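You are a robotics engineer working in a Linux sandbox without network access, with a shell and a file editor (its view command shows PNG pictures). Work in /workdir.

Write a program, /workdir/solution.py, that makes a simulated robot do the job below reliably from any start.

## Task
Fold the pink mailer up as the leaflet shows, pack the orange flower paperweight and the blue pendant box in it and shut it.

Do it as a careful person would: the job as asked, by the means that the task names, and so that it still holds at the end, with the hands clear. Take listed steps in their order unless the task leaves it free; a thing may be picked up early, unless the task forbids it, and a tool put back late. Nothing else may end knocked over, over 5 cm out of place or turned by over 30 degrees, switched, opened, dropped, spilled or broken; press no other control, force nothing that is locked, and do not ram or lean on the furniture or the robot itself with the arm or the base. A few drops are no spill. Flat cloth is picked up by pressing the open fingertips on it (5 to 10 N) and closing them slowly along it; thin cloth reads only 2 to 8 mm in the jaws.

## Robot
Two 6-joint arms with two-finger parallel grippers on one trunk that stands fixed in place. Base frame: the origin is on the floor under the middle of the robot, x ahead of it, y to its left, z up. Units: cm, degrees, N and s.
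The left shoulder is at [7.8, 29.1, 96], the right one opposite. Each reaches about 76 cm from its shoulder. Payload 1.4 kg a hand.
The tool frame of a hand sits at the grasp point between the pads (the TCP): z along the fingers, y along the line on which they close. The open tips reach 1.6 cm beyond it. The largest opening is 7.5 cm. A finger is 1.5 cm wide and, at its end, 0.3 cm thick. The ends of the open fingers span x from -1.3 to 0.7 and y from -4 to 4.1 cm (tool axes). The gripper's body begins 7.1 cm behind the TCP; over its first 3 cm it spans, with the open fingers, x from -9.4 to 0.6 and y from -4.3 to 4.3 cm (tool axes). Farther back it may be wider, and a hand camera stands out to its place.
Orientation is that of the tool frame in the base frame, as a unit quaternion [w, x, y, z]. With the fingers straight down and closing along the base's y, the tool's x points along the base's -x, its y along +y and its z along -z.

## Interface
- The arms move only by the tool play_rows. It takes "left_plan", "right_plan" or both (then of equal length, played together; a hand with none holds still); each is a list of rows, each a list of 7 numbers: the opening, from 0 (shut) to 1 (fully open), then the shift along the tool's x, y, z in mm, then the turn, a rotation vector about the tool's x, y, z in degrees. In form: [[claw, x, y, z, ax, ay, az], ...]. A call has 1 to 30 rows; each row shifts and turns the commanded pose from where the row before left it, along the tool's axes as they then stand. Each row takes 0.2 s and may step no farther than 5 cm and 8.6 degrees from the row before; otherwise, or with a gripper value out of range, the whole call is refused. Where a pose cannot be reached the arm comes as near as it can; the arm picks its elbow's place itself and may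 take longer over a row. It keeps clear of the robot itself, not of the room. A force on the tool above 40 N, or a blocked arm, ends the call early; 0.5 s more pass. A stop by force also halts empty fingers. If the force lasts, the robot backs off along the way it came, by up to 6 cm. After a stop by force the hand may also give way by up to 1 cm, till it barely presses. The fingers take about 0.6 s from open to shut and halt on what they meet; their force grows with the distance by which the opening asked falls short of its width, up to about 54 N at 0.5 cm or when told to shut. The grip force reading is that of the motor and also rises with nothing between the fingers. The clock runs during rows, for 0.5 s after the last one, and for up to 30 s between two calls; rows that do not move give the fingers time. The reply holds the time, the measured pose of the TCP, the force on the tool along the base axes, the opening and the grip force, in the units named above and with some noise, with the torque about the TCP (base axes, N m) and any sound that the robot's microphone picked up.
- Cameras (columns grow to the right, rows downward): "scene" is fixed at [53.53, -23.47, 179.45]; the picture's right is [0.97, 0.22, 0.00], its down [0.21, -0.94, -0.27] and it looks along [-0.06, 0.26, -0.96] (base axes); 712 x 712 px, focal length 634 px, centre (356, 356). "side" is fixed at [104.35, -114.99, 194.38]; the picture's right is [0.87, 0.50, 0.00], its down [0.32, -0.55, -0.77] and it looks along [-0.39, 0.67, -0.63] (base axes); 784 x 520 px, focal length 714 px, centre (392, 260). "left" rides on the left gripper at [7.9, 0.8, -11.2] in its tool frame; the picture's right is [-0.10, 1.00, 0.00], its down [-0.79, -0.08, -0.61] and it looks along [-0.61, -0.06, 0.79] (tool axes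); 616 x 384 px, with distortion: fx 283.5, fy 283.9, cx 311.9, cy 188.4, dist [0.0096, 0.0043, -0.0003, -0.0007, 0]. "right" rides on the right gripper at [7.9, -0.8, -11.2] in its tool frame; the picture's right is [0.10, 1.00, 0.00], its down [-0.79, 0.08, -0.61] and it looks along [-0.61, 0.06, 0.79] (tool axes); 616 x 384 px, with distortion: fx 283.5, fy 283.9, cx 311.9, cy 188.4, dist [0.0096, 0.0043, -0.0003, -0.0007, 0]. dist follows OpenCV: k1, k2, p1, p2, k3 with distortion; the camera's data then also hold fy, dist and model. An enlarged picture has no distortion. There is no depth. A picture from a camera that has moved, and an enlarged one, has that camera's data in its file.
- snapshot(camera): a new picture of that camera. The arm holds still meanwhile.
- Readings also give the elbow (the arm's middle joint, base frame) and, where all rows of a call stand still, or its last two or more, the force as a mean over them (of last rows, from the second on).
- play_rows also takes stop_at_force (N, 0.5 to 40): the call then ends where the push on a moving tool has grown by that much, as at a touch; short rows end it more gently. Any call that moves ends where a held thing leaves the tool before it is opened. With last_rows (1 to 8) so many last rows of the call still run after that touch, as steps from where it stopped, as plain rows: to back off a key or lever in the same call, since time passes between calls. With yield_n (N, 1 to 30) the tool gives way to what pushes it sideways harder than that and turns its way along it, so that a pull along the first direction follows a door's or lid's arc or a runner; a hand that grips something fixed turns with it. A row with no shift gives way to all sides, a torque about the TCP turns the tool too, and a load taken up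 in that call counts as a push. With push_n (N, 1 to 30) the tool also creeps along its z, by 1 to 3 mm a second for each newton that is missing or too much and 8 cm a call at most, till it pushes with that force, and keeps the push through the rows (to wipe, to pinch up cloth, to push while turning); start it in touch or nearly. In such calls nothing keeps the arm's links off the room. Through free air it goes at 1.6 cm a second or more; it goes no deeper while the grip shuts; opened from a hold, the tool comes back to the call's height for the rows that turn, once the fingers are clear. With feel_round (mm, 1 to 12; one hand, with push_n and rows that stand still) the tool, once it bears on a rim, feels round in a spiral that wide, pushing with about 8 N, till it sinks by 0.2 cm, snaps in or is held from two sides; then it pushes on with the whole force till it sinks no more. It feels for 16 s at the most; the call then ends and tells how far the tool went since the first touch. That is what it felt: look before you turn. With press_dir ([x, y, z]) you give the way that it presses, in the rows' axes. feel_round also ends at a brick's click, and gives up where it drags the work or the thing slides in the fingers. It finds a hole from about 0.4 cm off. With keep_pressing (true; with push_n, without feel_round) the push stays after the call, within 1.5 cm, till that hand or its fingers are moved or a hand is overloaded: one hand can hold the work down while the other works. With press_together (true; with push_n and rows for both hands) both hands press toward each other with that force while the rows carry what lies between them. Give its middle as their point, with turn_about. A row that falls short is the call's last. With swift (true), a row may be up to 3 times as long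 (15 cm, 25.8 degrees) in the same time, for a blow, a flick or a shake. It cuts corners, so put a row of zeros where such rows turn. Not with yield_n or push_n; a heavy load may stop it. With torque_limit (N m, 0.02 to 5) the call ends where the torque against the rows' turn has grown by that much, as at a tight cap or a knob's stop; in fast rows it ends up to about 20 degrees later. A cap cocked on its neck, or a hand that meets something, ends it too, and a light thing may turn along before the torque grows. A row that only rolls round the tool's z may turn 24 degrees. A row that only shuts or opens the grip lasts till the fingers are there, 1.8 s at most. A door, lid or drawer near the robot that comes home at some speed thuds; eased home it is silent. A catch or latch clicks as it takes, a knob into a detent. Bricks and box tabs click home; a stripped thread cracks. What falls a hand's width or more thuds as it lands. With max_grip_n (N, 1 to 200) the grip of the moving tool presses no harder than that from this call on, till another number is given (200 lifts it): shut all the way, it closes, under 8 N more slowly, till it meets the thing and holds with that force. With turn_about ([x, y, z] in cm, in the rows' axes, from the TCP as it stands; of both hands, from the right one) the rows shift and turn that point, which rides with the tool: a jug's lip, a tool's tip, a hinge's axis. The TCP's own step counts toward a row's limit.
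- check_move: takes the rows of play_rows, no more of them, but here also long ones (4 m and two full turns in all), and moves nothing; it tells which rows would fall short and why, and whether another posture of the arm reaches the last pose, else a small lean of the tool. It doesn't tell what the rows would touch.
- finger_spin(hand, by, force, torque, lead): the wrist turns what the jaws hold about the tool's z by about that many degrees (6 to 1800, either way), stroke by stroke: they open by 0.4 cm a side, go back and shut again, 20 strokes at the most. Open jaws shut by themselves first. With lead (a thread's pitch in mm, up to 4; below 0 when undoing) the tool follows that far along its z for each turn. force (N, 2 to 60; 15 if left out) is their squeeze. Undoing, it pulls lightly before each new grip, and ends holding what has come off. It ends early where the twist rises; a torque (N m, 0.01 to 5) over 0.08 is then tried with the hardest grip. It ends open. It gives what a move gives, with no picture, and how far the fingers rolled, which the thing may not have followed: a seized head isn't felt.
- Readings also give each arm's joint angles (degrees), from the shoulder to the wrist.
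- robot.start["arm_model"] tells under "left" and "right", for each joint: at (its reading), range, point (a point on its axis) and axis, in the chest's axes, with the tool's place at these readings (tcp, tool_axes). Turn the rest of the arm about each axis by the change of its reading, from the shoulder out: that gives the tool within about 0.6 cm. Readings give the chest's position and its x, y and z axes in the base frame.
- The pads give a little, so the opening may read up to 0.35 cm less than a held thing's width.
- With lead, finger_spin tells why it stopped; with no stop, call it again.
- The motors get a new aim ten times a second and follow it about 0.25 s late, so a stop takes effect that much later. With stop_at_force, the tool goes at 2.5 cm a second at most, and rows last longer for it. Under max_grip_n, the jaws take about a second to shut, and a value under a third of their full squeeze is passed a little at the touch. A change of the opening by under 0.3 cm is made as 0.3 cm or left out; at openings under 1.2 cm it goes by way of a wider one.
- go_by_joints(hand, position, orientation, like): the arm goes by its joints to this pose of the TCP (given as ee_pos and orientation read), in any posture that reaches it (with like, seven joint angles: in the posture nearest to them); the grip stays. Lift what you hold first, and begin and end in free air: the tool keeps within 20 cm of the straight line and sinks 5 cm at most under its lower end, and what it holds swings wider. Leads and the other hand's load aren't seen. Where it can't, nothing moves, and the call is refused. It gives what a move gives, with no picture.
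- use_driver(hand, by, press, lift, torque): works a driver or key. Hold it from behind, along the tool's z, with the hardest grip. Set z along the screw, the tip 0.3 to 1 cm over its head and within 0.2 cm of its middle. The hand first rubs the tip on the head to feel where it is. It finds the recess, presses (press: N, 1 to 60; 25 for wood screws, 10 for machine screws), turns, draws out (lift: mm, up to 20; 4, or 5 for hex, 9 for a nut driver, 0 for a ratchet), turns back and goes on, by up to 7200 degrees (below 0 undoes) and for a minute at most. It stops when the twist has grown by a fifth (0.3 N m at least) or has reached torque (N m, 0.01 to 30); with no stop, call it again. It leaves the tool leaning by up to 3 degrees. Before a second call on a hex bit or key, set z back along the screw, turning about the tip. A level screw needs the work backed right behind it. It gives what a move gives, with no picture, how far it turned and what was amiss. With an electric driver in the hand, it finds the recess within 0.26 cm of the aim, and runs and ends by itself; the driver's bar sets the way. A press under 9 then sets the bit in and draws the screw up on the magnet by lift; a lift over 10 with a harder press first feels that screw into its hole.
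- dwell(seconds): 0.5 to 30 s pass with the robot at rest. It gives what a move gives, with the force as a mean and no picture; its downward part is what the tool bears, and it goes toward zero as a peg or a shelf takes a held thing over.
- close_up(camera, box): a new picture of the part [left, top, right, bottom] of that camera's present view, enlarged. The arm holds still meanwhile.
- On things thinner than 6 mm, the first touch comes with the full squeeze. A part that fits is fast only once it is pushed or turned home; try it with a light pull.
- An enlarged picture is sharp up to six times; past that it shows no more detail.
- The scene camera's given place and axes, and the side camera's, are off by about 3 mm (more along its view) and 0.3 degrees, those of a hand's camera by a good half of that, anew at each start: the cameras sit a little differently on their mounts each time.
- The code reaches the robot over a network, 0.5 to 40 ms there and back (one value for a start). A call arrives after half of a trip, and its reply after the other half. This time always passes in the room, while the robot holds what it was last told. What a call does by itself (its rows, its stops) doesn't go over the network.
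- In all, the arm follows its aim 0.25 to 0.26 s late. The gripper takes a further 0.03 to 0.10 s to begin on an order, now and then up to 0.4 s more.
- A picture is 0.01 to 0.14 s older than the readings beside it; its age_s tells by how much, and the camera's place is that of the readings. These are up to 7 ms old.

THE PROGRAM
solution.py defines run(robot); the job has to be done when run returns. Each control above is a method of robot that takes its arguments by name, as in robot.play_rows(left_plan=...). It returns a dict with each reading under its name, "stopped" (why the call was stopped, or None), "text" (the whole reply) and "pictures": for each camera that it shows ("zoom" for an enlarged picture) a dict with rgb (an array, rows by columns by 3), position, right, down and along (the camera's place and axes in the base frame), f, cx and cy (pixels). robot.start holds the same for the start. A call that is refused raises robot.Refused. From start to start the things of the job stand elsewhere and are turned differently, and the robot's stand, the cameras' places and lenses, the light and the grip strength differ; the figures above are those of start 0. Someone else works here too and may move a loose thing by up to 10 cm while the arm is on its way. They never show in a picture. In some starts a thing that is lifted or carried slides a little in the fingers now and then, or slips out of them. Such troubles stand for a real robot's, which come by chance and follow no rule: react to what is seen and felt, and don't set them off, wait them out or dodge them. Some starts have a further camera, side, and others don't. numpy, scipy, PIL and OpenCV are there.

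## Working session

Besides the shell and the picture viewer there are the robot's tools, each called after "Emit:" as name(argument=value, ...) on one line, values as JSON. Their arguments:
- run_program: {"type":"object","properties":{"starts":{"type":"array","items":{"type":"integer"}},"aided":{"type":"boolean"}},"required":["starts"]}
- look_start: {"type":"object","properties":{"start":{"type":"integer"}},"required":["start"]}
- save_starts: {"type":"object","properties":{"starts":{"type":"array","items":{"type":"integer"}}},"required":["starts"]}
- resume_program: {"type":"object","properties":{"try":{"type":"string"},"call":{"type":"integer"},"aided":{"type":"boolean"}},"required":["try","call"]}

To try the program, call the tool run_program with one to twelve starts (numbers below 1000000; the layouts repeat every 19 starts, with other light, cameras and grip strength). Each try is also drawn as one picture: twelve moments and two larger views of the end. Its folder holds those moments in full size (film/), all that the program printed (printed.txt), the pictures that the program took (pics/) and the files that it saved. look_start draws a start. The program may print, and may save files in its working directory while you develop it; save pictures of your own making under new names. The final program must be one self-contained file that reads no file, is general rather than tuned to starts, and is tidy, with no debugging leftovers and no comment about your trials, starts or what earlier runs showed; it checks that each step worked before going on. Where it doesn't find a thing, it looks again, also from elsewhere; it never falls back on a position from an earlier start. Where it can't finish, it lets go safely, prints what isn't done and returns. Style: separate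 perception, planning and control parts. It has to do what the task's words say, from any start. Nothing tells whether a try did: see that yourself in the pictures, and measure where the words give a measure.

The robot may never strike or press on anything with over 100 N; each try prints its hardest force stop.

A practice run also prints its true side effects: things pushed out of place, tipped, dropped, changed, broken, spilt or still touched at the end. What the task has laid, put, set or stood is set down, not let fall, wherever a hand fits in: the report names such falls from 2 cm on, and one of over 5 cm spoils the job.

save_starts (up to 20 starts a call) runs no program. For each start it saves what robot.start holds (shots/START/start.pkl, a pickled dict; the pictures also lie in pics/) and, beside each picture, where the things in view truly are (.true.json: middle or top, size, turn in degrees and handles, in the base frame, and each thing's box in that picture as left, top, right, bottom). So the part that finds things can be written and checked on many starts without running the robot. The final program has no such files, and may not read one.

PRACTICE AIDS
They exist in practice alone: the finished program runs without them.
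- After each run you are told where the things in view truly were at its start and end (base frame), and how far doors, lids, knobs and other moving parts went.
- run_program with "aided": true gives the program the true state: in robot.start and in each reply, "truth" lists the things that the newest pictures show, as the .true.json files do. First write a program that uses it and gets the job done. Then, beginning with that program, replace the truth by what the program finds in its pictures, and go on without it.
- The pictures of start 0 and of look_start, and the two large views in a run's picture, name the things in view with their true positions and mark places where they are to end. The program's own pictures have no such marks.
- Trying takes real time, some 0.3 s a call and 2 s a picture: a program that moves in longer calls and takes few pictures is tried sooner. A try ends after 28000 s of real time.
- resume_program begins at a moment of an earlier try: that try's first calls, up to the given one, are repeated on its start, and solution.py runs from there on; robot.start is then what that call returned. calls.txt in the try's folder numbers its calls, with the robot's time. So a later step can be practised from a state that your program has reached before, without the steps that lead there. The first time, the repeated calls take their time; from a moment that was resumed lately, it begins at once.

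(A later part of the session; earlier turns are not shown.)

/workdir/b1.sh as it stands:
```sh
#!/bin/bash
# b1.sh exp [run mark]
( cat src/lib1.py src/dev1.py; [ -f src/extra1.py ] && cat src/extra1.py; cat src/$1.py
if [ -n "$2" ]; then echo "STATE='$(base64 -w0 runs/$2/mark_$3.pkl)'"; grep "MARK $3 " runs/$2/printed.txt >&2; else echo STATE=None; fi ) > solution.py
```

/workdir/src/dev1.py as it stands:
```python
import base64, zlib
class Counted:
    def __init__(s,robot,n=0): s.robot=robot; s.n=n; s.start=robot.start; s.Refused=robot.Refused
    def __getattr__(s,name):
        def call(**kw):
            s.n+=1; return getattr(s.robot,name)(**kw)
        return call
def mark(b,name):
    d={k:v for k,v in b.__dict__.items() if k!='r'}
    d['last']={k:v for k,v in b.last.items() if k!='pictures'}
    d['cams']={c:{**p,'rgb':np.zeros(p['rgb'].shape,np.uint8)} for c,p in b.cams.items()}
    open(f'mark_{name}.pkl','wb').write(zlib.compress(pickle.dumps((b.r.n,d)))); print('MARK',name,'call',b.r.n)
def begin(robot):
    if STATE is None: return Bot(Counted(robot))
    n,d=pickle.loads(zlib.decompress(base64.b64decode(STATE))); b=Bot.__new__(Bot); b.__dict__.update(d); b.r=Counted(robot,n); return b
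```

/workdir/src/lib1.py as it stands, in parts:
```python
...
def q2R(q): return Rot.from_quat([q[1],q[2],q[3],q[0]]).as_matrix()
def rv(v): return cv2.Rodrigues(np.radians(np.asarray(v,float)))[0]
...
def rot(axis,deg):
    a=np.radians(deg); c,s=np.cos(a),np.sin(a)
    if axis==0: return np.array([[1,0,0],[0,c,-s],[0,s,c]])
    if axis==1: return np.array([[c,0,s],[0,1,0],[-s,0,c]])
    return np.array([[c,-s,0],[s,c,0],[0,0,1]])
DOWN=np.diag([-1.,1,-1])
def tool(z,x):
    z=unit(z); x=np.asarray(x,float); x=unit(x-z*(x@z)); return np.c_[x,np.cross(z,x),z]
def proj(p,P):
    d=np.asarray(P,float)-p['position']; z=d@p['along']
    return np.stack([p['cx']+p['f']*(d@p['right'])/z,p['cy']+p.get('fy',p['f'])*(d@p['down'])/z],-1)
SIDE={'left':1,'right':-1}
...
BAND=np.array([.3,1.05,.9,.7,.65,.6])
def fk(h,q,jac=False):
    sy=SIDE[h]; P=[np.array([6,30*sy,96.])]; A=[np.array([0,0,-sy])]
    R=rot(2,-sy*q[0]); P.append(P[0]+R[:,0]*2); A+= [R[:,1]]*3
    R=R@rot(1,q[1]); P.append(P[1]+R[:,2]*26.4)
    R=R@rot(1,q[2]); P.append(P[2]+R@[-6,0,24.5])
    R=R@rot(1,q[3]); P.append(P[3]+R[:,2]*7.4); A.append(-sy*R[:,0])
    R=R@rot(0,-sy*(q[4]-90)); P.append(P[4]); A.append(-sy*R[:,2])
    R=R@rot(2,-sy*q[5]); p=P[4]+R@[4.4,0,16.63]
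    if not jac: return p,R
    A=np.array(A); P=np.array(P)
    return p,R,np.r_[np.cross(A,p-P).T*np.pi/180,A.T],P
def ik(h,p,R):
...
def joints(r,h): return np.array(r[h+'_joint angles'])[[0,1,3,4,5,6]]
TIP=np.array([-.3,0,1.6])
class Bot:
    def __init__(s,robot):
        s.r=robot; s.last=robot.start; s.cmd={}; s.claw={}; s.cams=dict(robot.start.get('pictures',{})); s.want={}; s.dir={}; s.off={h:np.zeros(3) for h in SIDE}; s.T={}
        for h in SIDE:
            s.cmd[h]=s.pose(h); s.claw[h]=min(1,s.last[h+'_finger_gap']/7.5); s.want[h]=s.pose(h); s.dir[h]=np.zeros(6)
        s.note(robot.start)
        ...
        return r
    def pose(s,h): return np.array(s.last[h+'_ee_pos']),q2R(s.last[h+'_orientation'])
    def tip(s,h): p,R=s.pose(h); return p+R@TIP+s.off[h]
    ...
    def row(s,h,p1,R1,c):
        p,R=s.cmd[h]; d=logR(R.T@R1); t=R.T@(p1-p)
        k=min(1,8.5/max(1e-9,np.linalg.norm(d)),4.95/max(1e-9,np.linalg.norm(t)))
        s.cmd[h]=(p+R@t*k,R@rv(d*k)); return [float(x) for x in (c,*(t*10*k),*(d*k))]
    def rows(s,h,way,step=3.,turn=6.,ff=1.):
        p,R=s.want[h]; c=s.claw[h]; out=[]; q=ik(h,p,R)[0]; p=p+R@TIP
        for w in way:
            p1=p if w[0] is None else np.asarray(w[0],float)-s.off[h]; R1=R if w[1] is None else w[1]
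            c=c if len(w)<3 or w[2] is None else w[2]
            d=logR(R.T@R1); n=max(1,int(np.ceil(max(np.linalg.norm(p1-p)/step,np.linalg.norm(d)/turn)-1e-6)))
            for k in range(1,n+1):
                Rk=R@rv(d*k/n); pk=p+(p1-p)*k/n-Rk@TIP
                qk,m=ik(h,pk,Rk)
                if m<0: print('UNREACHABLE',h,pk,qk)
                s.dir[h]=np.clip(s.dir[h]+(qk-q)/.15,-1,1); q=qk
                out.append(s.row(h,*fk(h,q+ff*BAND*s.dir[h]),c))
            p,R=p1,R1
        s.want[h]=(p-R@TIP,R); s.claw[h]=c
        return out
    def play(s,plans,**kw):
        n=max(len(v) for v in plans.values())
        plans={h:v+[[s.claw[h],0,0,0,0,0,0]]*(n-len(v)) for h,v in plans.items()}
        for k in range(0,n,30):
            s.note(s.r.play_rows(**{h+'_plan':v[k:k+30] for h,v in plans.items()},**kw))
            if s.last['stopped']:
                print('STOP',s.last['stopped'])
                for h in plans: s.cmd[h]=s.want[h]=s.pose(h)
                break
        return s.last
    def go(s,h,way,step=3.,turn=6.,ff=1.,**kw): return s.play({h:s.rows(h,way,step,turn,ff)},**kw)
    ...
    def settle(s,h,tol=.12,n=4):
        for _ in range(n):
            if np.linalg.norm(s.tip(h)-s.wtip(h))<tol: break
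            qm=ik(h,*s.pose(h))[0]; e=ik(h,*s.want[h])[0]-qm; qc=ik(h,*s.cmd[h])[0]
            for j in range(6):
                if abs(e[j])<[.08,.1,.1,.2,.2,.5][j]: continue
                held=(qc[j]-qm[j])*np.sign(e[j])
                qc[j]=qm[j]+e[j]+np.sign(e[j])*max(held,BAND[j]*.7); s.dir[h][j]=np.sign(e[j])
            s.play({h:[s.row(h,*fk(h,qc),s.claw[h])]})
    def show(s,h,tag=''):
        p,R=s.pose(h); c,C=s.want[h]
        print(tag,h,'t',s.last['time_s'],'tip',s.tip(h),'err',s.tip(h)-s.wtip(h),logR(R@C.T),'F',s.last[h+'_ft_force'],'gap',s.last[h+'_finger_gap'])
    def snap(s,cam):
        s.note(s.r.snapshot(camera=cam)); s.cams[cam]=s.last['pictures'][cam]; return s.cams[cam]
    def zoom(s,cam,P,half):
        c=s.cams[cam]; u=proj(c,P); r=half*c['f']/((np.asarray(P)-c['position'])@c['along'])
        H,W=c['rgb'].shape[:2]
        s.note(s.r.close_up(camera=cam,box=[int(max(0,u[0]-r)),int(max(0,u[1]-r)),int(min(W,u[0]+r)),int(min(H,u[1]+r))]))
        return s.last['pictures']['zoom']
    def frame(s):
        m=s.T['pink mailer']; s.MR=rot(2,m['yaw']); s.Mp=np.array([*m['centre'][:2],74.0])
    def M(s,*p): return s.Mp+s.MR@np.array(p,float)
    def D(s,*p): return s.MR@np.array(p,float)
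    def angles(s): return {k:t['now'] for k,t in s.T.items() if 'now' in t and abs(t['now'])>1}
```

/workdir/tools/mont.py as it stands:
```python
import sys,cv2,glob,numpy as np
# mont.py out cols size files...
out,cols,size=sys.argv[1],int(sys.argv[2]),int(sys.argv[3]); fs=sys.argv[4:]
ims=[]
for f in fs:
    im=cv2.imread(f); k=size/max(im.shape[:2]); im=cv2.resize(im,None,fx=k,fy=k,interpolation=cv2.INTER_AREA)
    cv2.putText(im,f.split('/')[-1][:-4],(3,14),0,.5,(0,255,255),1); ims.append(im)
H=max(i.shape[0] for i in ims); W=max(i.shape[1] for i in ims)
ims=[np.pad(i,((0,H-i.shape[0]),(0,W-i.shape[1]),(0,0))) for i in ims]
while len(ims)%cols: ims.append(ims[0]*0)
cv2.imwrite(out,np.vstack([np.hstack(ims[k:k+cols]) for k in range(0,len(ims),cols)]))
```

```bash
cd /workdir; ls runs/007_start9/pics/*zoom.png; python3 tools/mont.py pics/m.png 3 600 $(ls runs/007_start9/pics/*zoom.png | tail -6)
cat > tools/a2.py <<'E'
exec(open('src/lib1.py').read())
import json,glob
def load(f):
    p={k:(np.array(v) if isinstance(v,list) else v) for k,v in json.load(open(f[:-4]+'.json')).items()}; p['rgb']=cv2.imread(f)[...,::-1].copy(); return p
fs=sorted(glob.glob('runs/007_start9/pics/*zoom.png'))
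S=40; U,V=np.meshgrid(np.arange(-21.5*S,21.5*S)/S,26.5-np.arange(38*S)/S)
MR=rot(2,-86); Mp=np.array([41.8,21.4,74.3])
acc=np.zeros((*U.shape,3),np.uint8)
for f in fs[:5]:
    p=load(f); uv=proj(p,Mp+np.stack([U,V,0*U],-1)@MR.T).astype(np.float32)
    im=cv2.remap(p['rgb'],uv[...,0],uv[...,1],cv2.INTER_CUBIC); ok=(uv>3).all(-1)&(uv[...,0]<p['rgb'].shape[1]-4)&(uv[...,1]<p['rgb'].shape[0]-4)
    acc[ok]=im[ok]
cv2.imwrite('pics/flat.png',acc[...,::-1])
E
python3 tools/a2.py
```

```text
runs/007_start9/pics/004_zoom.png
runs/007_start9/pics/005_zoom.png
runs/007_start9/pics/006_zoom.png
runs/007_start9/pics/007_zoom.png
runs/007_start9/pics/008_zoom.png
runs/007_start9/pics/085_zoom.png
runs/007_start9/pics/086_zoom.png
runs/007_start9/pics/090_zoom.png
runs/007_start9/pics/091_zoom.png
runs/007_start9/pics/098_zoom.png
runs/007_start9/pics/099_zoom.png
```

View /workdir/pics/m.png

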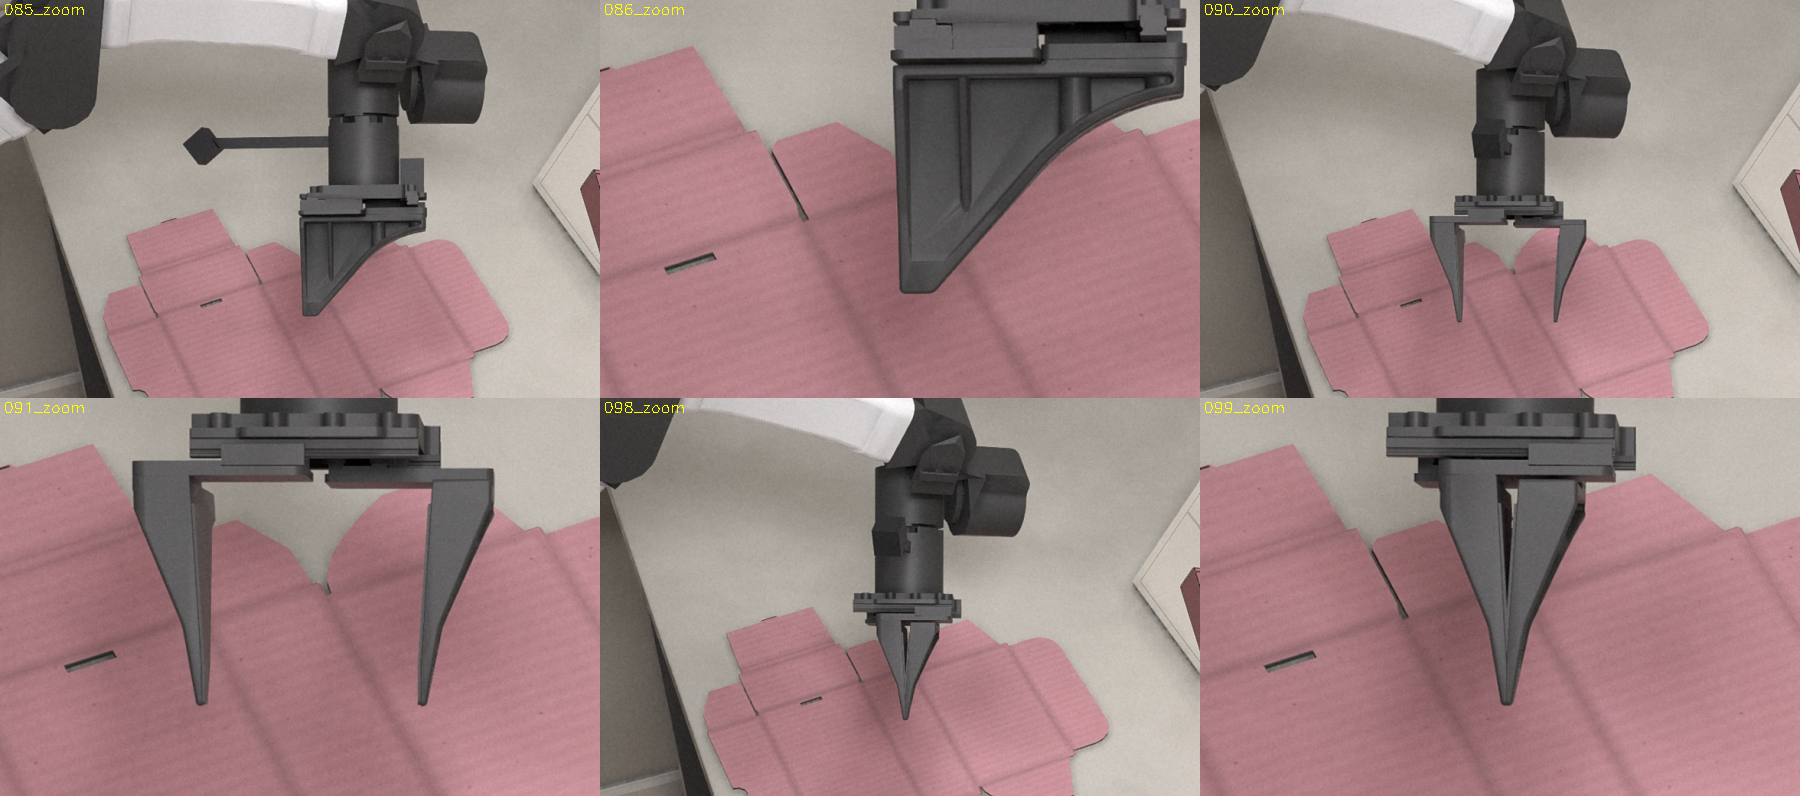

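View /workdir/pics/flat.png

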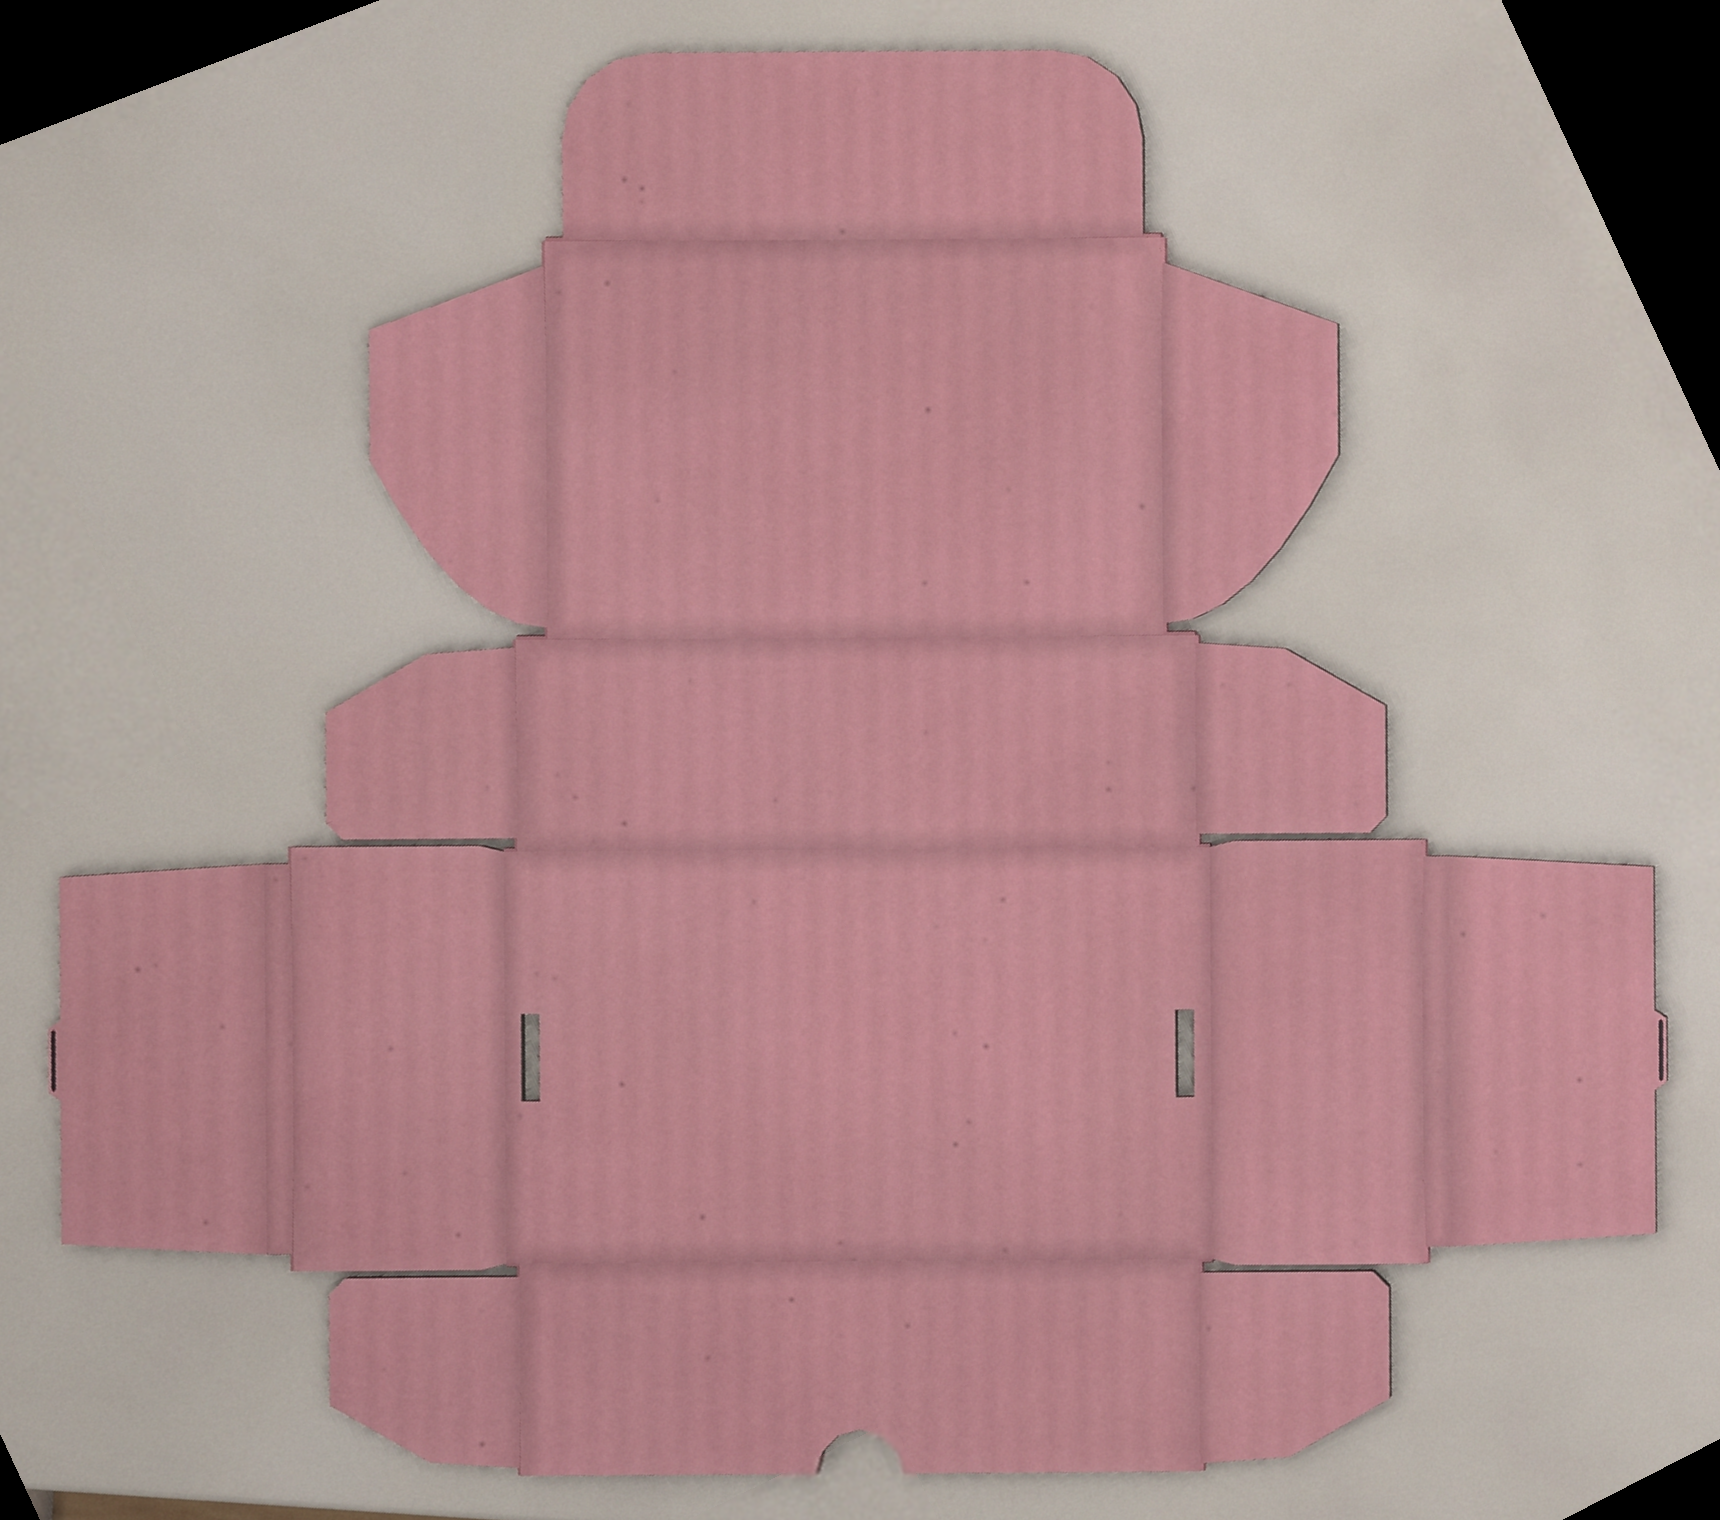

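```bash
cd /workdir; sed -i 's/TIP=np.array(\[-.3,0,1.6\])/TIP=np.array([-.1,0,1.6])/' src/lib1.py; cat > src/extra1.py <<'E'
def mirror(P): return [(-u,v) for u,v in P[::-1]]
def sym(P): return P+mirror(P)
EAR=[(8.5,5.5),(12.83,5.5),(13.22,5.92),(13.22,8.67),(10.8,10.07),(8.5,10.25)]
PANELS={'base':(None,None,None,sym([(8.83,-5.15),(8.83,5.15)])),
 'front':('base',(0,-5.15),(-1,0),sym([(0,-9.3),(.55,-9.45),(.93,-9.85),(1.07,-10.37),(8.5,-10.37),(8.5,-5.15)])[:-1]),
 'back':('base',(0,5.15),(1,0),sym([(8.5,5.15),(8.5,10.46)])),
 'lid':('back',(0,10.46),(1,0),sym([(7.74,10.46),(7.74,20.42)])),
 'tuck':('lid',(0,20.42),(1,0),sym([(7.24,20.42),(7.24,22.86),(7.07,23.7),(6.6,24.42),(5.88,24.89),(5.04,25.06)]))}
for s_,n_ in ((1,'R'),(-1,'L')):
    f_=(lambda P:P) if s_>0 else mirror
    PANELS['fear'+n_]=('front',(8.49*s_,0),(0,-s_),f_([(u,-v) for u,v in EAR[::-1]]))
    PANELS['bear'+n_]=('back',(8.49*s_,0),(0,-s_),f_(EAR))
    PANELS['outer'+n_]=('base',(8.83*s_,0),(0,-s_),f_([(8.83,-5.15),(9.4,-5.28),(14.12,-5.28),(14.12,5.28),(9.4,5.28),(8.83,5.15)]))
    PANELS['top'+n_]=('outer'+n_,(14.12*s_,0),(0,-s_),f_([(14.12,-4.9),(14.81,-4.87),(14.81,4.87),(14.12,4.9)]))
    PANELS['inner'+n_]=('top'+n_,(14.81*s_,0),(0,-s_),f_([(14.81,-4.87),(19.88,-4.56),(19.88,-.95),(20.2,-.8),(20.2,.8),(19.88,.95),(19.88,4.56),(14.81,4.87)]))
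    PANELS['wing'+n_]=('lid',(7.7*s_,0),(0,-s_),f_([(7.74,10.7),(8.5,10.85),(9.15,11.2),(9.85,11.8),(10.6,12.6),(12.08,14.96),(12.08,18.2),(7.74,19.75)]))
def panel_frames(ang):
    F={}
    for n,(par,piv,ax,_) in PANELS.items():
        if par is None: F[n]=(np.eye(3),np.array([0,0,.15])); continue
        R,t=F[par]; r=rv(np.array([*ax,0])*ang.get(n,0)); c=np.array([*piv,0.])
        F[n]=(R@r,t+R@(c-r@c))
    return F
def undist(p):
    if 'dist' not in p: return p
    K=np.array([[p['f'],0,p['cx']],[0,p['fy'],p['cy']],[0,0,1]])
    return {**{k:v for k,v in p.items() if k!='dist'},'rgb':cv2.undistort(p['rgb'],K,np.array(p['dist']))}
def pinkness(rgb):
    f=rgb.astype(np.float32)+2; return (f[...,0]-f[...,1])/f[...,0]-np.maximum(0,f[...,1]-f[...,2])/f[...,0]*1.5
def moved(p,x,c):
    R=rv(x[3:]); return {**p,'position':c+x[:3]+R@(p['position']-c),**{k:R@p[k] for k in ('right','down','along')}}
def flat_samples():
    from itertools import chain
    S=20; m=np.zeros((45*S,45*S),np.uint8)
    for n,P in PANELS.items(): cv2.fillPoly(m,[np.round((np.array(P[3])+[22,15])*S).astype(np.int32)],1)
    pts=[];nr=[]
    for n,P in PANELS.items():
        P=np.array(P[3])
        for a,b in zip(P,np.roll(P,-1,0)):
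            L=np.linalg.norm(b-a); k=max(1,int(L/.4)); d=(b-a)/L; nn=np.array([d[1],-d[0]])
            for t in (np.arange(k)+.5)/k:
                x=a+t*(b-a)
                if not any(m[tuple(np.round((x+nn*e+[22,15])*S).astype(int)[::-1])] for e in (.15,.4,.8)): pts.append([*x,.3]); nr.append([*nn,0])
    return np.array(pts),np.array(nr)
def fit_flat(p,Mp,MR,c,x0=None):
    p=undist(p); pts,nr=flat_samples(); P=Mp+pts@MR.T; N=nr@MR.T
    pk=cv2.GaussianBlur(pinkness(p['rgb']),(0,0),.8); lum=p['rgb'].max(-1).astype(np.float32); H,W=pk.shape
    x=np.zeros(6) if x0 is None else x0.copy()
    for L in (30,30,20,12,8,5,4,4):
        q=moved(p,x,c); low=((q['position']-P)*N).sum(1)>0; Pz=P-np.outer(low,[0,0,.0])
        uv=proj(q,Pz); n=proj(q,Pz+N*.05)-uv; tt=proj(q,Pz+np.cross(N,[0,0,1])*.05)-uv; n2=tt[:,::-1]*[1,-1]; n=n2*np.sign((n2*n).sum(1))[:,None]; n/=np.linalg.norm(n,axis=1)[:,None]
        t=np.arange(-L-3,L+3.1,.5); S=(uv[:,None]+t[None,:,None]*n[:,None]).astype(np.float32)
        a=cv2.remap(pk,S[...,0],S[...,1],1,borderValue=np.nan); l=cv2.remap(lum,S[...,0],S[...,1],1)
        g=np.nan_to_num(a[:,4:-8]-a[:,8:-4])*((l[:,12:]>.6*l[:,:-12])&(a[:,:-12]>.15)&(a[:,12:]<.13))
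        k=g.argmax(1); ok=(g.max(1)>.06)&((Pz-q['position'])@q['along']>3); d=t[k+6]
        J=np.stack([((proj(moved(p,x+np.eye(6)[i]*.01,c),Pz)-uv)*n).sum(1)/.01 for i in range(6)],1)[ok]; r=d[ok]; dx=np.zeros(6)
        for _ in range(8):
            w=1/(1+((r-J@dx)/max(.7,L/5))**2); Wp=np.diag([1,1,1,.1,.1,.1])
            dx=np.linalg.solve(J.T@(J*w[:,None])+Wp,J.T@(w*r)-Wp@x)
        x+=dx
    return x,ok.sum(),np.median(np.abs(r-J@dx)),proj(moved(p,x,c),P)
E
cat > tools/a3.py <<'E'
exec(open('src/lib1.py').read()); exec(open('src/extra1.py').read())
Mp,MR,log=pickle.load(open('runs/007_start9/log.pkl','rb')); ims=[]
for c,(p,R),q in log:
    tip=p+R@TIP; x,n,e,uv=fit_flat(c,Mp,MR,tip)
    J=fk('left',q,True)[2]
    print(q,'|',x,n,round(e,2),'| tool',x[:3]@R,x[3:]@R,'| dq',np.linalg.solve(J,x))
    im=undist(c)['rgb'][...,::-1].copy()
    for u in uv:
        if np.abs(u).max()<2000: cv2.circle(im,(int(u[0]),int(u[1])),1,(0,255,0),-1)
    ims.append(im)
cv2.imwrite('pics/m.png',np.vstack([np.hstack(ims[k:k+3]) for k in range(0,6,3)]))
E
python3 tools/a3.py
```

```text
[  3.4  33.2 109.2  25.2  83.4  75.3] | [-0.39  0.15 -0.31  1.36  1.18 -4.27] 149 0.1 | tool [-0.03  0.48  0.2 ] [-1.79  0.11  4.28] | dq [ 0.09  1.16 -1.82  2.42  0.36 -4.39]
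[ 32.   36.3  98.1  43.4 103.4 -43.6] | [ 0.5   0.24 -0.01  1.64  1.42 -4.46] 134 0.04 | tool [0.09 0.53 0.13] [0.34 1.03 4.84] | dq [-0.14  1.06 -1.36  1.27  0.46 -4.75]
[  2.2  31.9 107.   27.1  75.8  -2.8] | [ 0.04  0.06 -0.22  1.66  0.58 -4.5 ] 174 0.02 | tool [0.02 0.11 0.2 ] [-0.42  1.81  4.46] | dq [ 0.67  1.4  -2.17  2.46  0.67 -4.25]
[  9.4  33.8  98.3  52.2  88.6 -25.8] | [ 0.41  0.18  0.07  0.44  1.07 -4.54] 145 0.44 | tool [-0.23  0.37 -0.1 ] [-0.01  1.39  4.48] | dq [ 0.37  1.46 -2.29  2.07  0.57 -4.15]
[ 17.8  48.   75.5  56.3  75.6 -17.6] | [ 0.3   0.2   0.09  0.97  0.37 -4.81] 130 0.08 | tool [-0.14  0.3  -0.16] [-0.19  1.98  4.5 ] | dq [ 0.38  1.98 -3.82  3.63  0.79 -4.58]
[ 12.2  30.3 104.5  48.6  93.8  56.7] | [-0.03  0.38  0.12  0.72  1.64 -4.58] 189 0.07 | tool [-0.25  0.3  -0.09] [-1.56  0.26  4.66] | dq [ 0.02  1.45 -2.39  2.4   0.63 -4.54]
[ 10.4  33.7 102.4  45.4  95.5 -59.2] | [ 0.45 -0.36  0.1   0.62  1.53 -4.85] 177 0.43 | tool [-0.48  0.31 -0.14] [0.75 0.98 4.98] | dq [ 0.89  1.25 -2.07  2.06  0.43 -3.97]
[15.6 31.  99.9 46.8 91.  17. ] | [ 0.15  0.29  0.1   1.08  1.25 -4.58] 164 0.12 | tool [-0.16  0.29 -0.09] [-0.9   1.2   4.63] | dq [ 0.25  1.46 -2.41  2.37  0.53 -4.35]
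[-5.5 39.7 90.8 50.1 77.8 40.6] | [-0.16  0.05 -0.05  0.22  0.77 -4.49] 164 0.03 | tool [0.07 0.16 0.03] [-1.35  1.05  4.23] | dq [ 0.4   1.56 -2.57  2.64  0.34 -4.18]
[ 10.2  14.2 123.6  33.1 106.7  66.7] | [-0.15  0.27  0.04  1.35  2.86 -4.09] 136 0.04 | tool [-0.16  0.27 -0.  ] [-1.65  0.53  4.88] | dq [-0.12  1.54 -2.34  2.57  0.15 -4.48]
[ 14.4  13.6 129.   24.2 106.9  46.6] | [-0.01  0.56 -0.04  1.8   2.59 -4.22] 174 0.4 | tool [-0.26  0.47  0.17] [-1.22  0.98  5.03] | dq [-0.54  1.45 -1.94  1.96 -0.01 -5.1 ]
[ -7.1  25.7 114.2  31.1  74.8  68.3] | [-0.28 -0.12 -0.19  0.92  0.68 -4.29] 154 0.42 | tool [0.16 0.28 0.16] [-1.69  0.33  4.09] | dq [ 0.48  1.22 -1.9   2.3   0.38 -4.06]
```

View /workdir/pics/m.png

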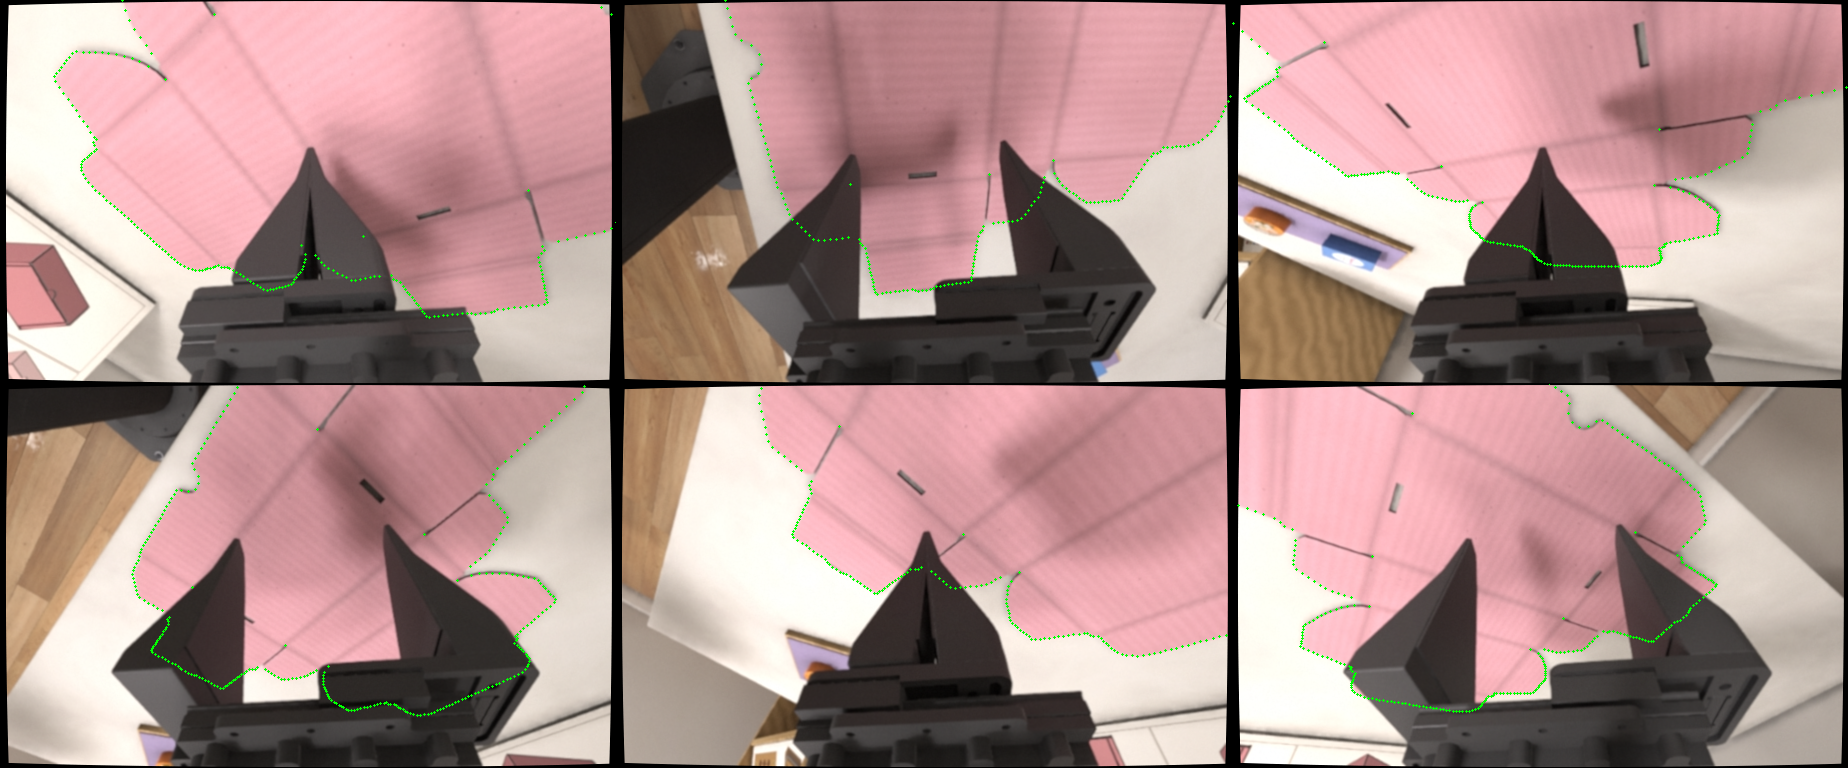

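```bash
cd /workdir; cat > tools/a4.py <<'E'
exec(open('src/lib1.py').read())
for s in (9,18):
    st,log=pickle.load(open(f'runs/004_start{s}/log.pkl','rb'))
    for h in SIDE:
        X=[];Y=[]
        for sub,cmd,r in log:
            if sub%2==0: continue
            q=ik(h,np.array(r[h+'_ee_pos']),q2R(r[h+'_orientation']))[0]; qc=ik(h,*cmd[h])[0]; J=fk(h,q,True)[2]
            tau=J[:3].T@np.array(r[h+'_ft_force'])*180/np.pi/100+J[3:].T@np.array(r[h+'_moment'])
            X.append(np.radians(qc-q)); Y.append(tau)
        X=np.array(X);Y=np.array(Y)
        print(s,h,[np.polyfit(X[:,j],Y[:,j],1).round(2).tolist() for j in range(6)],[np.corrcoef(X[:,j],Y[:,j])[0,1].round(2) for j in range(6)])
E
python3 tools/a4.py
```

```text
9 left [[-35.08, 0.05], [4.56, 0.1], [-96.19, 0.29], [8.49, 0.39], [-3.12, 0.03], [-7.33, -0.02]] [np.float64(-0.48), np.float64(0.1), np.float64(-0.86), np.float64(0.1), np.float64(-0.21), np.float64(-0.57)]
9 right [[-30.98, -0.04], [27.14, 0.23], [-112.17, -0.26], [-0.12, 0.42], [-4.34, -0.01], [-5.91, -0.02]] [np.float64(-0.5), np.float64(0.58), np.float64(-0.87), np.float64(-0.0), np.float64(-0.38), np.float64(-0.46)]
18 left [[-41.39, -0.06], [10.54, 0.02], [-96.79, 0.34], [-4.54, 0.37], [-1.66, -0.01], [-6.48, -0.03]] [np.float64(-0.52), np.float64(0.25), np.float64(-0.86), np.float64(-0.05), np.float64(-0.11), np.float64(-0.62)]
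18 right [[-21.6, 0.04], [18.4, 0.31], [-116.29, 0.18], [3.41, 0.29], [-3.27, -0.04], [-4.86, -0.03]] [np.float64(-0.35), np.float64(0.4), np.float64(-0.87), np.float64(0.04), np.float64(-0.24), np.float64(-0.41)]
```

```bash
cd /workdir; python3 - <<'E'
s=open('src/lib1.py').read()
s=s.replace("s.off={h:np.zeros(3) for h in SIDE}; s.T={}","s.off={h:np.zeros(3) for h in SIDE}; s.T={}; s.dq={h:np.zeros(6) for h in SIDE}; s.load={h:np.zeros(3) for h in SIDE}")
s=s.replace("    def pose(s,h): return np.array(s.last[h+'_ee_pos']),q2R(s.last[h+'_orientation'])",
"    def raw(s,h): return np.array(s.last[h+'_ee_pos']),q2R(s.last[h+'_orientation'])\n    def pose(s,h): return fk(h,ik(h,*s.raw(h))[0]+s.dq[h])")
s=s.replace("""            c=c if len(w)<3 or w[2] is None else w[2]
""","""            c=c if len(w)<3 or w[2] is None else w[2]
            F0=s.load[h]; F1=s.load[h]=F0 if len(w)<4 else np.asarray(w[3],float)
""")
s=s.replace("np.linalg.norm(d)/turn)-1e-6)))","np.linalg.norm(d)/turn,np.linalg.norm(F1-F0)/4)-1e-6)))")
s=s.replace("out.append(s.row(h,*fk(h,q+ff*BAND*s.dir[h]),c))","J=fk(h,q,True)[2]; F=F0+(F1-F0)*k/n; tau=(J[:3].T@F*180/np.pi+J[3:].T@np.cross(Rk@TIP,F))/100\n                out.append(s.row(h,*fk(h,q-s.dq[h]+ff*BAND*s.dir[h]+np.degrees(tau/KP)),c))")
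s=s.replace("for h in plans: s.cmd[h]=s.want[h]=s.pose(h)","for h in plans: s.cmd[h]=s.raw(h); s.want[h]=s.pose(h); s.load[h]=np.zeros(3)")
s=s.replace("e=ik(h,*s.want[h])[0]-qm; qc=ik(h,*s.cmd[h])[0]","e=ik(h,*s.want[h])[0]-qm; qm=qm-s.dq[h]; qc=ik(h,*s.cmd[h])[0]")
s=s.replace("def fk(h","KP=np.array([80,80,80,10,10,10.])\ndef fk(h",1)
open('src/lib1.py','w').write(s)
E
cat >> src/extra1.py <<'E'
def aim(az,tilt,roll=0):
    """fingers lean: point towards azimuth az by tilt from straight down; roll 0: camera on the near side."""
    return rot(2,az)@rot(1,-tilt)@DOWN@rot(2,roll)
def azim(h,p): return np.degrees(np.arctan2(p[1]-30*SIDE[h],p[0]-6))
def calib(b,h,poses):
    A=[];y=[]
    for p,R in poses:
        b.go(h,[(p,R),(None,None),(None,None)]); c=b.snap(h); p,R=b.raw(h); tip=p+R@TIP
        x,n,e,_=fit_flat(c,b.Mp,b.MR,tip); q=ik(h,p,R)[0]; J=fk(h,q,True)[2]; J[:3]+=np.cross(J[3:].T,R@TIP).T*np.pi/180
        W=np.array([1,1,1,.2,.2,.2]); A.append(J*W[:,None]); y.append(x*W); print(h,x,n,e,np.linalg.solve(J,x))
    A=np.vstack(A);y=np.concatenate(y); b.dq[h]=np.linalg.solve(A.T@A+1e-4*np.eye(6),A.T@y); print(b.dq[h],np.abs(y-A@b.dq[h]).max())
    b.want[h]=fk(h,ik(h,*b.want[h])[0]+b.dq[h])
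E
cat > src/e4.py <<'E'
def run(robot):
    b=begin(robot); b.frame()
    b.go('left',[(None,None,0)])
    calib(b,'left',[(b.M(u,v,z),aim(azim('left',b.M(u,v,0)),t,r)) for u,v,z,t,r in [(-8,-5,8,0,0),(-5,3,8,15,-50),(-2,0,8,10,40)]])
    b.go('left',[(b.M(-18,0,15),aim(azim('left',b.M(-18,0,0)),0))])
    b.go('right',[(b.M(12,0,15),aim(azim('right',b.M(12,0,0)),20),0)])
    calib(b,'right',[(b.M(u,v,z),aim(azim('right',b.M(u,v,0)),t,r)) for u,v,z,t,r in [(8,-5,8,10,0),(5,3,8,25,-50),(2,0,8,30,40)]])
    mark(b,'cal')
    h='right'; P=b.M(4,1,.3); R=aim(azim(h,P),30)
    b.go(h,[(P+[0,0,2],R)]); b.go(h,[(P,R)],step=.5); b.settle(h); b.show(h)
    for F in (5,10,15,20,10):
        b.go(h,[(P,R,0,[0,0,-F]),(None,None),(None,None)]); b.show(h,F)
        q=ik(h,*b.raw(h))[0]; J=fk(h,q,True)[2]; print('   dq',ik(h,*b.cmd[h])[0]-q,'tau/N',J[2]*-1.8/np.pi, b.last[h+'_moment'])
    h='left'; R=tool([0,0,-1],b.D(0,1,0)); print(ik(h,b.M(-4,-12,1),R))
    R=tool(b.D(0,.25,-1),b.D(-1,0,0)); print(ik(h,b.M(-4,-12,1),R))
    b.go(h,[(b.M(-5,-12,4),R),(b.M(-5,-12,1),R)]); b.settle(h); b.go(h,[(b.M(-5,-12,0),R,0,[0,0,-2])],step=.3); b.show(h)
    mark(b,'pre')
    def look(tag):
        b.show(h,tag); b.zoom('side',b.M(0,-3,2),12); print('     ',b.angles(),b.T['pink mailer']['centre'],b.T['pink mailer']['yaw'])
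    b.go(h,[(b.M(-5,-10.0,0),R)],step=.4); look('touch')
    b.go(h,[(b.M(-5,-9.6,.3),R,0,[0,0,0]),(b.M(-5,-9.3,1.2),R)],step=.3); look('lift')
    for a in (30,60,90):
        b.go(h,[(b.M(-5,-5.15-4.0*np.cos(np.radians(a))-.4*np.sin(np.radians(a)),4.0*np.sin(np.radians(a))),R)],step=.5); look(a)
    b.go(h,[(b.M(-5,-11,4),R)],step=1); look('back')
    mark(b,'front')
E
./b1.sh e4
```

```text
(no output)
```

Emit:
run_program(starts=[8], aided=true)

```text
start 8: the program ran to its end; ended at 55 s after 44 calls; force stops 0; side effects: pm box is still touched; picture: runs/008_start8/film.png
truly, at the start (base frame, cm): pink mailer middle [32.8, 13.3, 74.1], turned -72.0 degrees; orange flower paperweight middle [60.9, -16.5, 76.2], turned 2.0 degrees; pink mailer inside top [33.2, 13.5, 74.3], turned -72.0 degrees; blue pendant box middle [60.5, -6.0, 76.1], turned 7.0 degrees; pink mailer back wall middle [40.3, 15.7, 74.1], turned to -0.0 degrees (shut 90.0, open 0.0); pink mailer left back ear middle [36.9, 25.9, 74.1], turned to 0.0 degrees (shut 90.0, open 0.0); pink mailer left outer wall middle [29.4, 24.3, 74.1], turned to -0.0 degrees (shut 90.0, open 0.0); pink mailer left wall top middle [28.5, 27.1, 74.1], turned to -0.0 degrees (shut 90.0, open 0.0); pink mailer front wall middle [25.4, 11.0, 74.1], turned to 0.0 degrees (shut 90.0, open 0.0); pink mailer left front ear middle [22.3, 21.3, 74.1], turned to -0.0 degrees (shut 90.0, open 0.0); pink mailer left inner wall middle [27.6, 29.9, 74.1], turned to -0.0 degrees (shut 90.0, open 0.0); pink mailer left lid wing middle [44.7, 27.2, 74.1], turned to 0.0 degrees (shut 90.0, open 0.0); pink mailer lid middle [47.6, 18.0, 74.1], turned to -0.0 degrees (shut 90.0, open 0.0); pink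 mailer right back ear middle [43.4, 5.4, 74.1], turned to 0.0 degrees (shut 90.0, open 0.0); pink mailer right outer wall middle [36.3, 2.4, 74.1], turned to -0.0 degrees (shut 90.0, open 0.0); pink mailer right lid wing middle [50.5, 8.8, 74.1], turned to 0.0 degrees (shut 90.0, open 0.0)
truly, at the end (base frame, cm): pink mailer middle [33.0, 13.6, 74.1], turned -72.0 degrees; orange flower paperweight middle [60.9, -16.5, 76.2], turned 2.0 degrees; pink mailer inside top [33.4, 13.7, 74.3], turned -72.0 degrees; blue pendant box middle [60.5, -6.0, 76.1], turned 7.0 degrees; pink mailer right outer wall middle [36.5, 2.6, 74.2], turned to 0.0 degrees (shut 90.0, open 0.0); pink mailer back wall middle [40.4, 15.9, 74.1], turned to 0.0 degrees (shut 90.0, open 0.0); pink mailer right back ear middle [43.5, 5.7, 74.2], turned to 0.0 degrees (shut 90.0, open 0.0); pink mailer front wall middle [25.6, 11.2, 74.2], turned to 0.0 degrees (shut 90.0, open 0.0); pink mailer right wall top middle [37.4, -0.2, 74.2], turned to -0.0 degrees (shut 90.0, open 0.0); pink mailer right front ear middle [28.9, 1.0, 74.2], turned to 0.0 degrees (shut 90.0, open 0.0); pink mailer right inner wall middle [38.2, -3.0, 74.2], turned to -0.0 degrees (shut 90.0, open 0.0); pink mailer right lid wing middle [50.7, 9.1, 74.2], turned to 0.0 degrees (shut 90.0, open 0.0); pink mailer lid middle [47.7, 18.2, 74.1], turned to -0.0 degrees (shut 90.0, open 0.0); pink mailer left outer wall middle [29.5, 24.5, 74.2], turned to 0.0 degrees (shut 90.0, open 0.0); pink mailer left back ear middle [37.1, 26.1, 74.2], turned to 0.0 degrees (shut 90.0, open 0.0); pink mailer left front ear middle [22.4, 21.5, 74.2], turned to 0.0 degrees (shut 90.0, open 0.0)
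truly, parts that move: pink mailer back wall turns from 90 (shut) to 0 (open) degrees: -0 at the start, -0 to -0 on the way, 0 at the end; pink mailer left back ear turns from 90 (shut) to 0 (open) degrees: 0 at the start, 0 to 0 on the way, 0 at the end; pink mailer left outer wall turns from 90 (shut) to 0 (open) degrees: -0 at the start, -0 to -0 on the way, 0 at the end; pink mailer left wall top turns from 90 (shut) to 0 (open) degrees: -0 at the start, -0 to -0 on the way, -0 at the end; pink mailer front wall turns from 90 (shut) to 0 (open) degrees: 0 at the start, 0 to 0 on the way, 0 at the end; pink mailer left front ear turns from 90 (shut) to 0 (open) degrees: -0 at the start, -0 to -0 on the way, 0 at the end; pink mailer left inner wall turns from 90 (shut) to 0 (open) degrees: -0 at the start, -0 to -0 on the way, -0 at the end; pink mailer left lid wing turns from 90 (shut) to 0 (open) degrees: 0 at the start, 0 to 0 on the way, 0 at the end
02 -1.75 -1.73]
[ 0.66 -1.28  2.29 -3.8  -1.64 -1.39] 0.17758396917363967
MARK cal call 15
 right t 32.1 tip [35.18  9.96 74.58] err [0.19 0.15 0.28] [ 0.39 -0.43  0.03] F [-1.9, -4.7, 8.4] gap 0.0
5 right t 33.4 tip [35.17  9.89 74.57] err [0.18 0.08 0.27] [ 0.31 -0.35  0.15] F [3.0, 1.5, 7.6] gap 0.0
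   dq [ 0.41  3.04  1.91  3.48 -0.61 -0.33] tau/N [-0.    0.46  0.27  0.07 -0.    0.  ] [0.06, 0.06, 0.0]
10 right t 34.7 tip [35.11  9.76 74.47] err [ 0.12 -0.04  0.17] [ 0.04 -0.36  0.2 ] F [1.2, -0.3, 13.3] gap 0.0
   dq [ 0.38  4.72  2.76  6.05 -0.75 -0.22] tau/N [-0.    0.46  0.27  0.07 -0.    0.  ] [0.13, 0.06, -0.04]
15 right t 36.1 tip [34.96  9.43 74.25] err [-0.02 -0.38 -0.05] [-0.59 -0.15  0.19] F [1.5, 0.4, 17.9] gap 0.0
   dq [ 0.39  6.39  3.47  8.36 -0.92 -0.12] tau/N [-0.    0.46  0.27  0.07 -0.    0.  ] [0.2, -0.03, -0.05]
20 right t 37.4 tip [34.92  9.24 74.12] err [-0.06 -0.56 -0.18] [-0.94  0.04  0.17] F [0.2, -0.3, 22.6] gap 0.0
   dq [ 0.47  8.01  4.46 10.67 -0.93 -0.05] tau/N [-0.    0.45  0.26  0.07 -0.    0.  ] [0.2, -0.08, -0.07]
10 right t 38.9 tip [35.13  9.76 74.45] err [ 0.14 -0.04  0.15] [ 0.04 -0.36  0.2 ] F [-1.5, -4.3, 14.3] gap 0.0
   dq [ 0.4   4.67  2.8   6.06 -0.74 -0.21] tau/N [-0.    0.46  0.27  0.07 -0.    0.  ] [0.27, -0.09, -0.03]
(array([  60.98,   15.37,  151.15,   13.48,   90.  , -101.02]), np.float64(16.977582716334155))
(array([ 62.08,  22.41, 141.5 ,  13.62, 103.82, -10.22]), np.float64(33.49685003359653))
 left t 46.0 tip [21.73 26.68 85.59] err [ 1.89 12.33 11.59] [-0.89  9.29 44.02] F [0.0, -0.3, -2.3] gap 0.0
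MARK pre call 32
touch left t 47.5 tip [23.24 27.88 85.89] err [ 1.5  12.92 11.89] [-2.21  9.64 45.83] F [-5.2, 0.8, -0.5] gap 0.0
      {} [33.0, 13.6, 74.1] -72.0
lift left t 49.2 tip [24.35 28.64 87.28] err [ 1.94 13.46 12.08] [-3.09  8.89 45.63] F [-0.3, -1.3, -4.4] gap 0.0
      {} [33.0, 13.6, 74.1] -72.0
30 left t 50.2 tip [24.74 29.16 87.98] err [ 1.87 13.82 11.98] [-3.16  8.81 45.73] F [-0.6, -0.4, -4.1] gap 0.0
      {} [33.0, 13.6, 74.1] -72.0
60 left t 51.5 tip [25.5  30.53 89.4 ] err [ 1.37 14.8  11.93] [-3.17  8.86 45.85] F [-0.5, -1.1, -3.5] gap 0.0
      {} [33.0, 13.6, 74.1] -72.0
90 left t 53.1 tip [26.23 32.28 89.91] err [ 0.26 15.94 11.91] [-3.49  8.29 45.79] F [-5.4, -1.1, -2.9] gap 0.0
      {} [33.0, 13.6, 74.1] -72.0
back left t 54.8 tip [23.61 27.67 90.65] err [ 2.82 13.02 12.65] [-2.78  8.83 45.15] F [4.9, 0.5, 1.1] gap 0.0
      {} [33.0, 13.6, 74.1] -72.0
MARK front call 44
```

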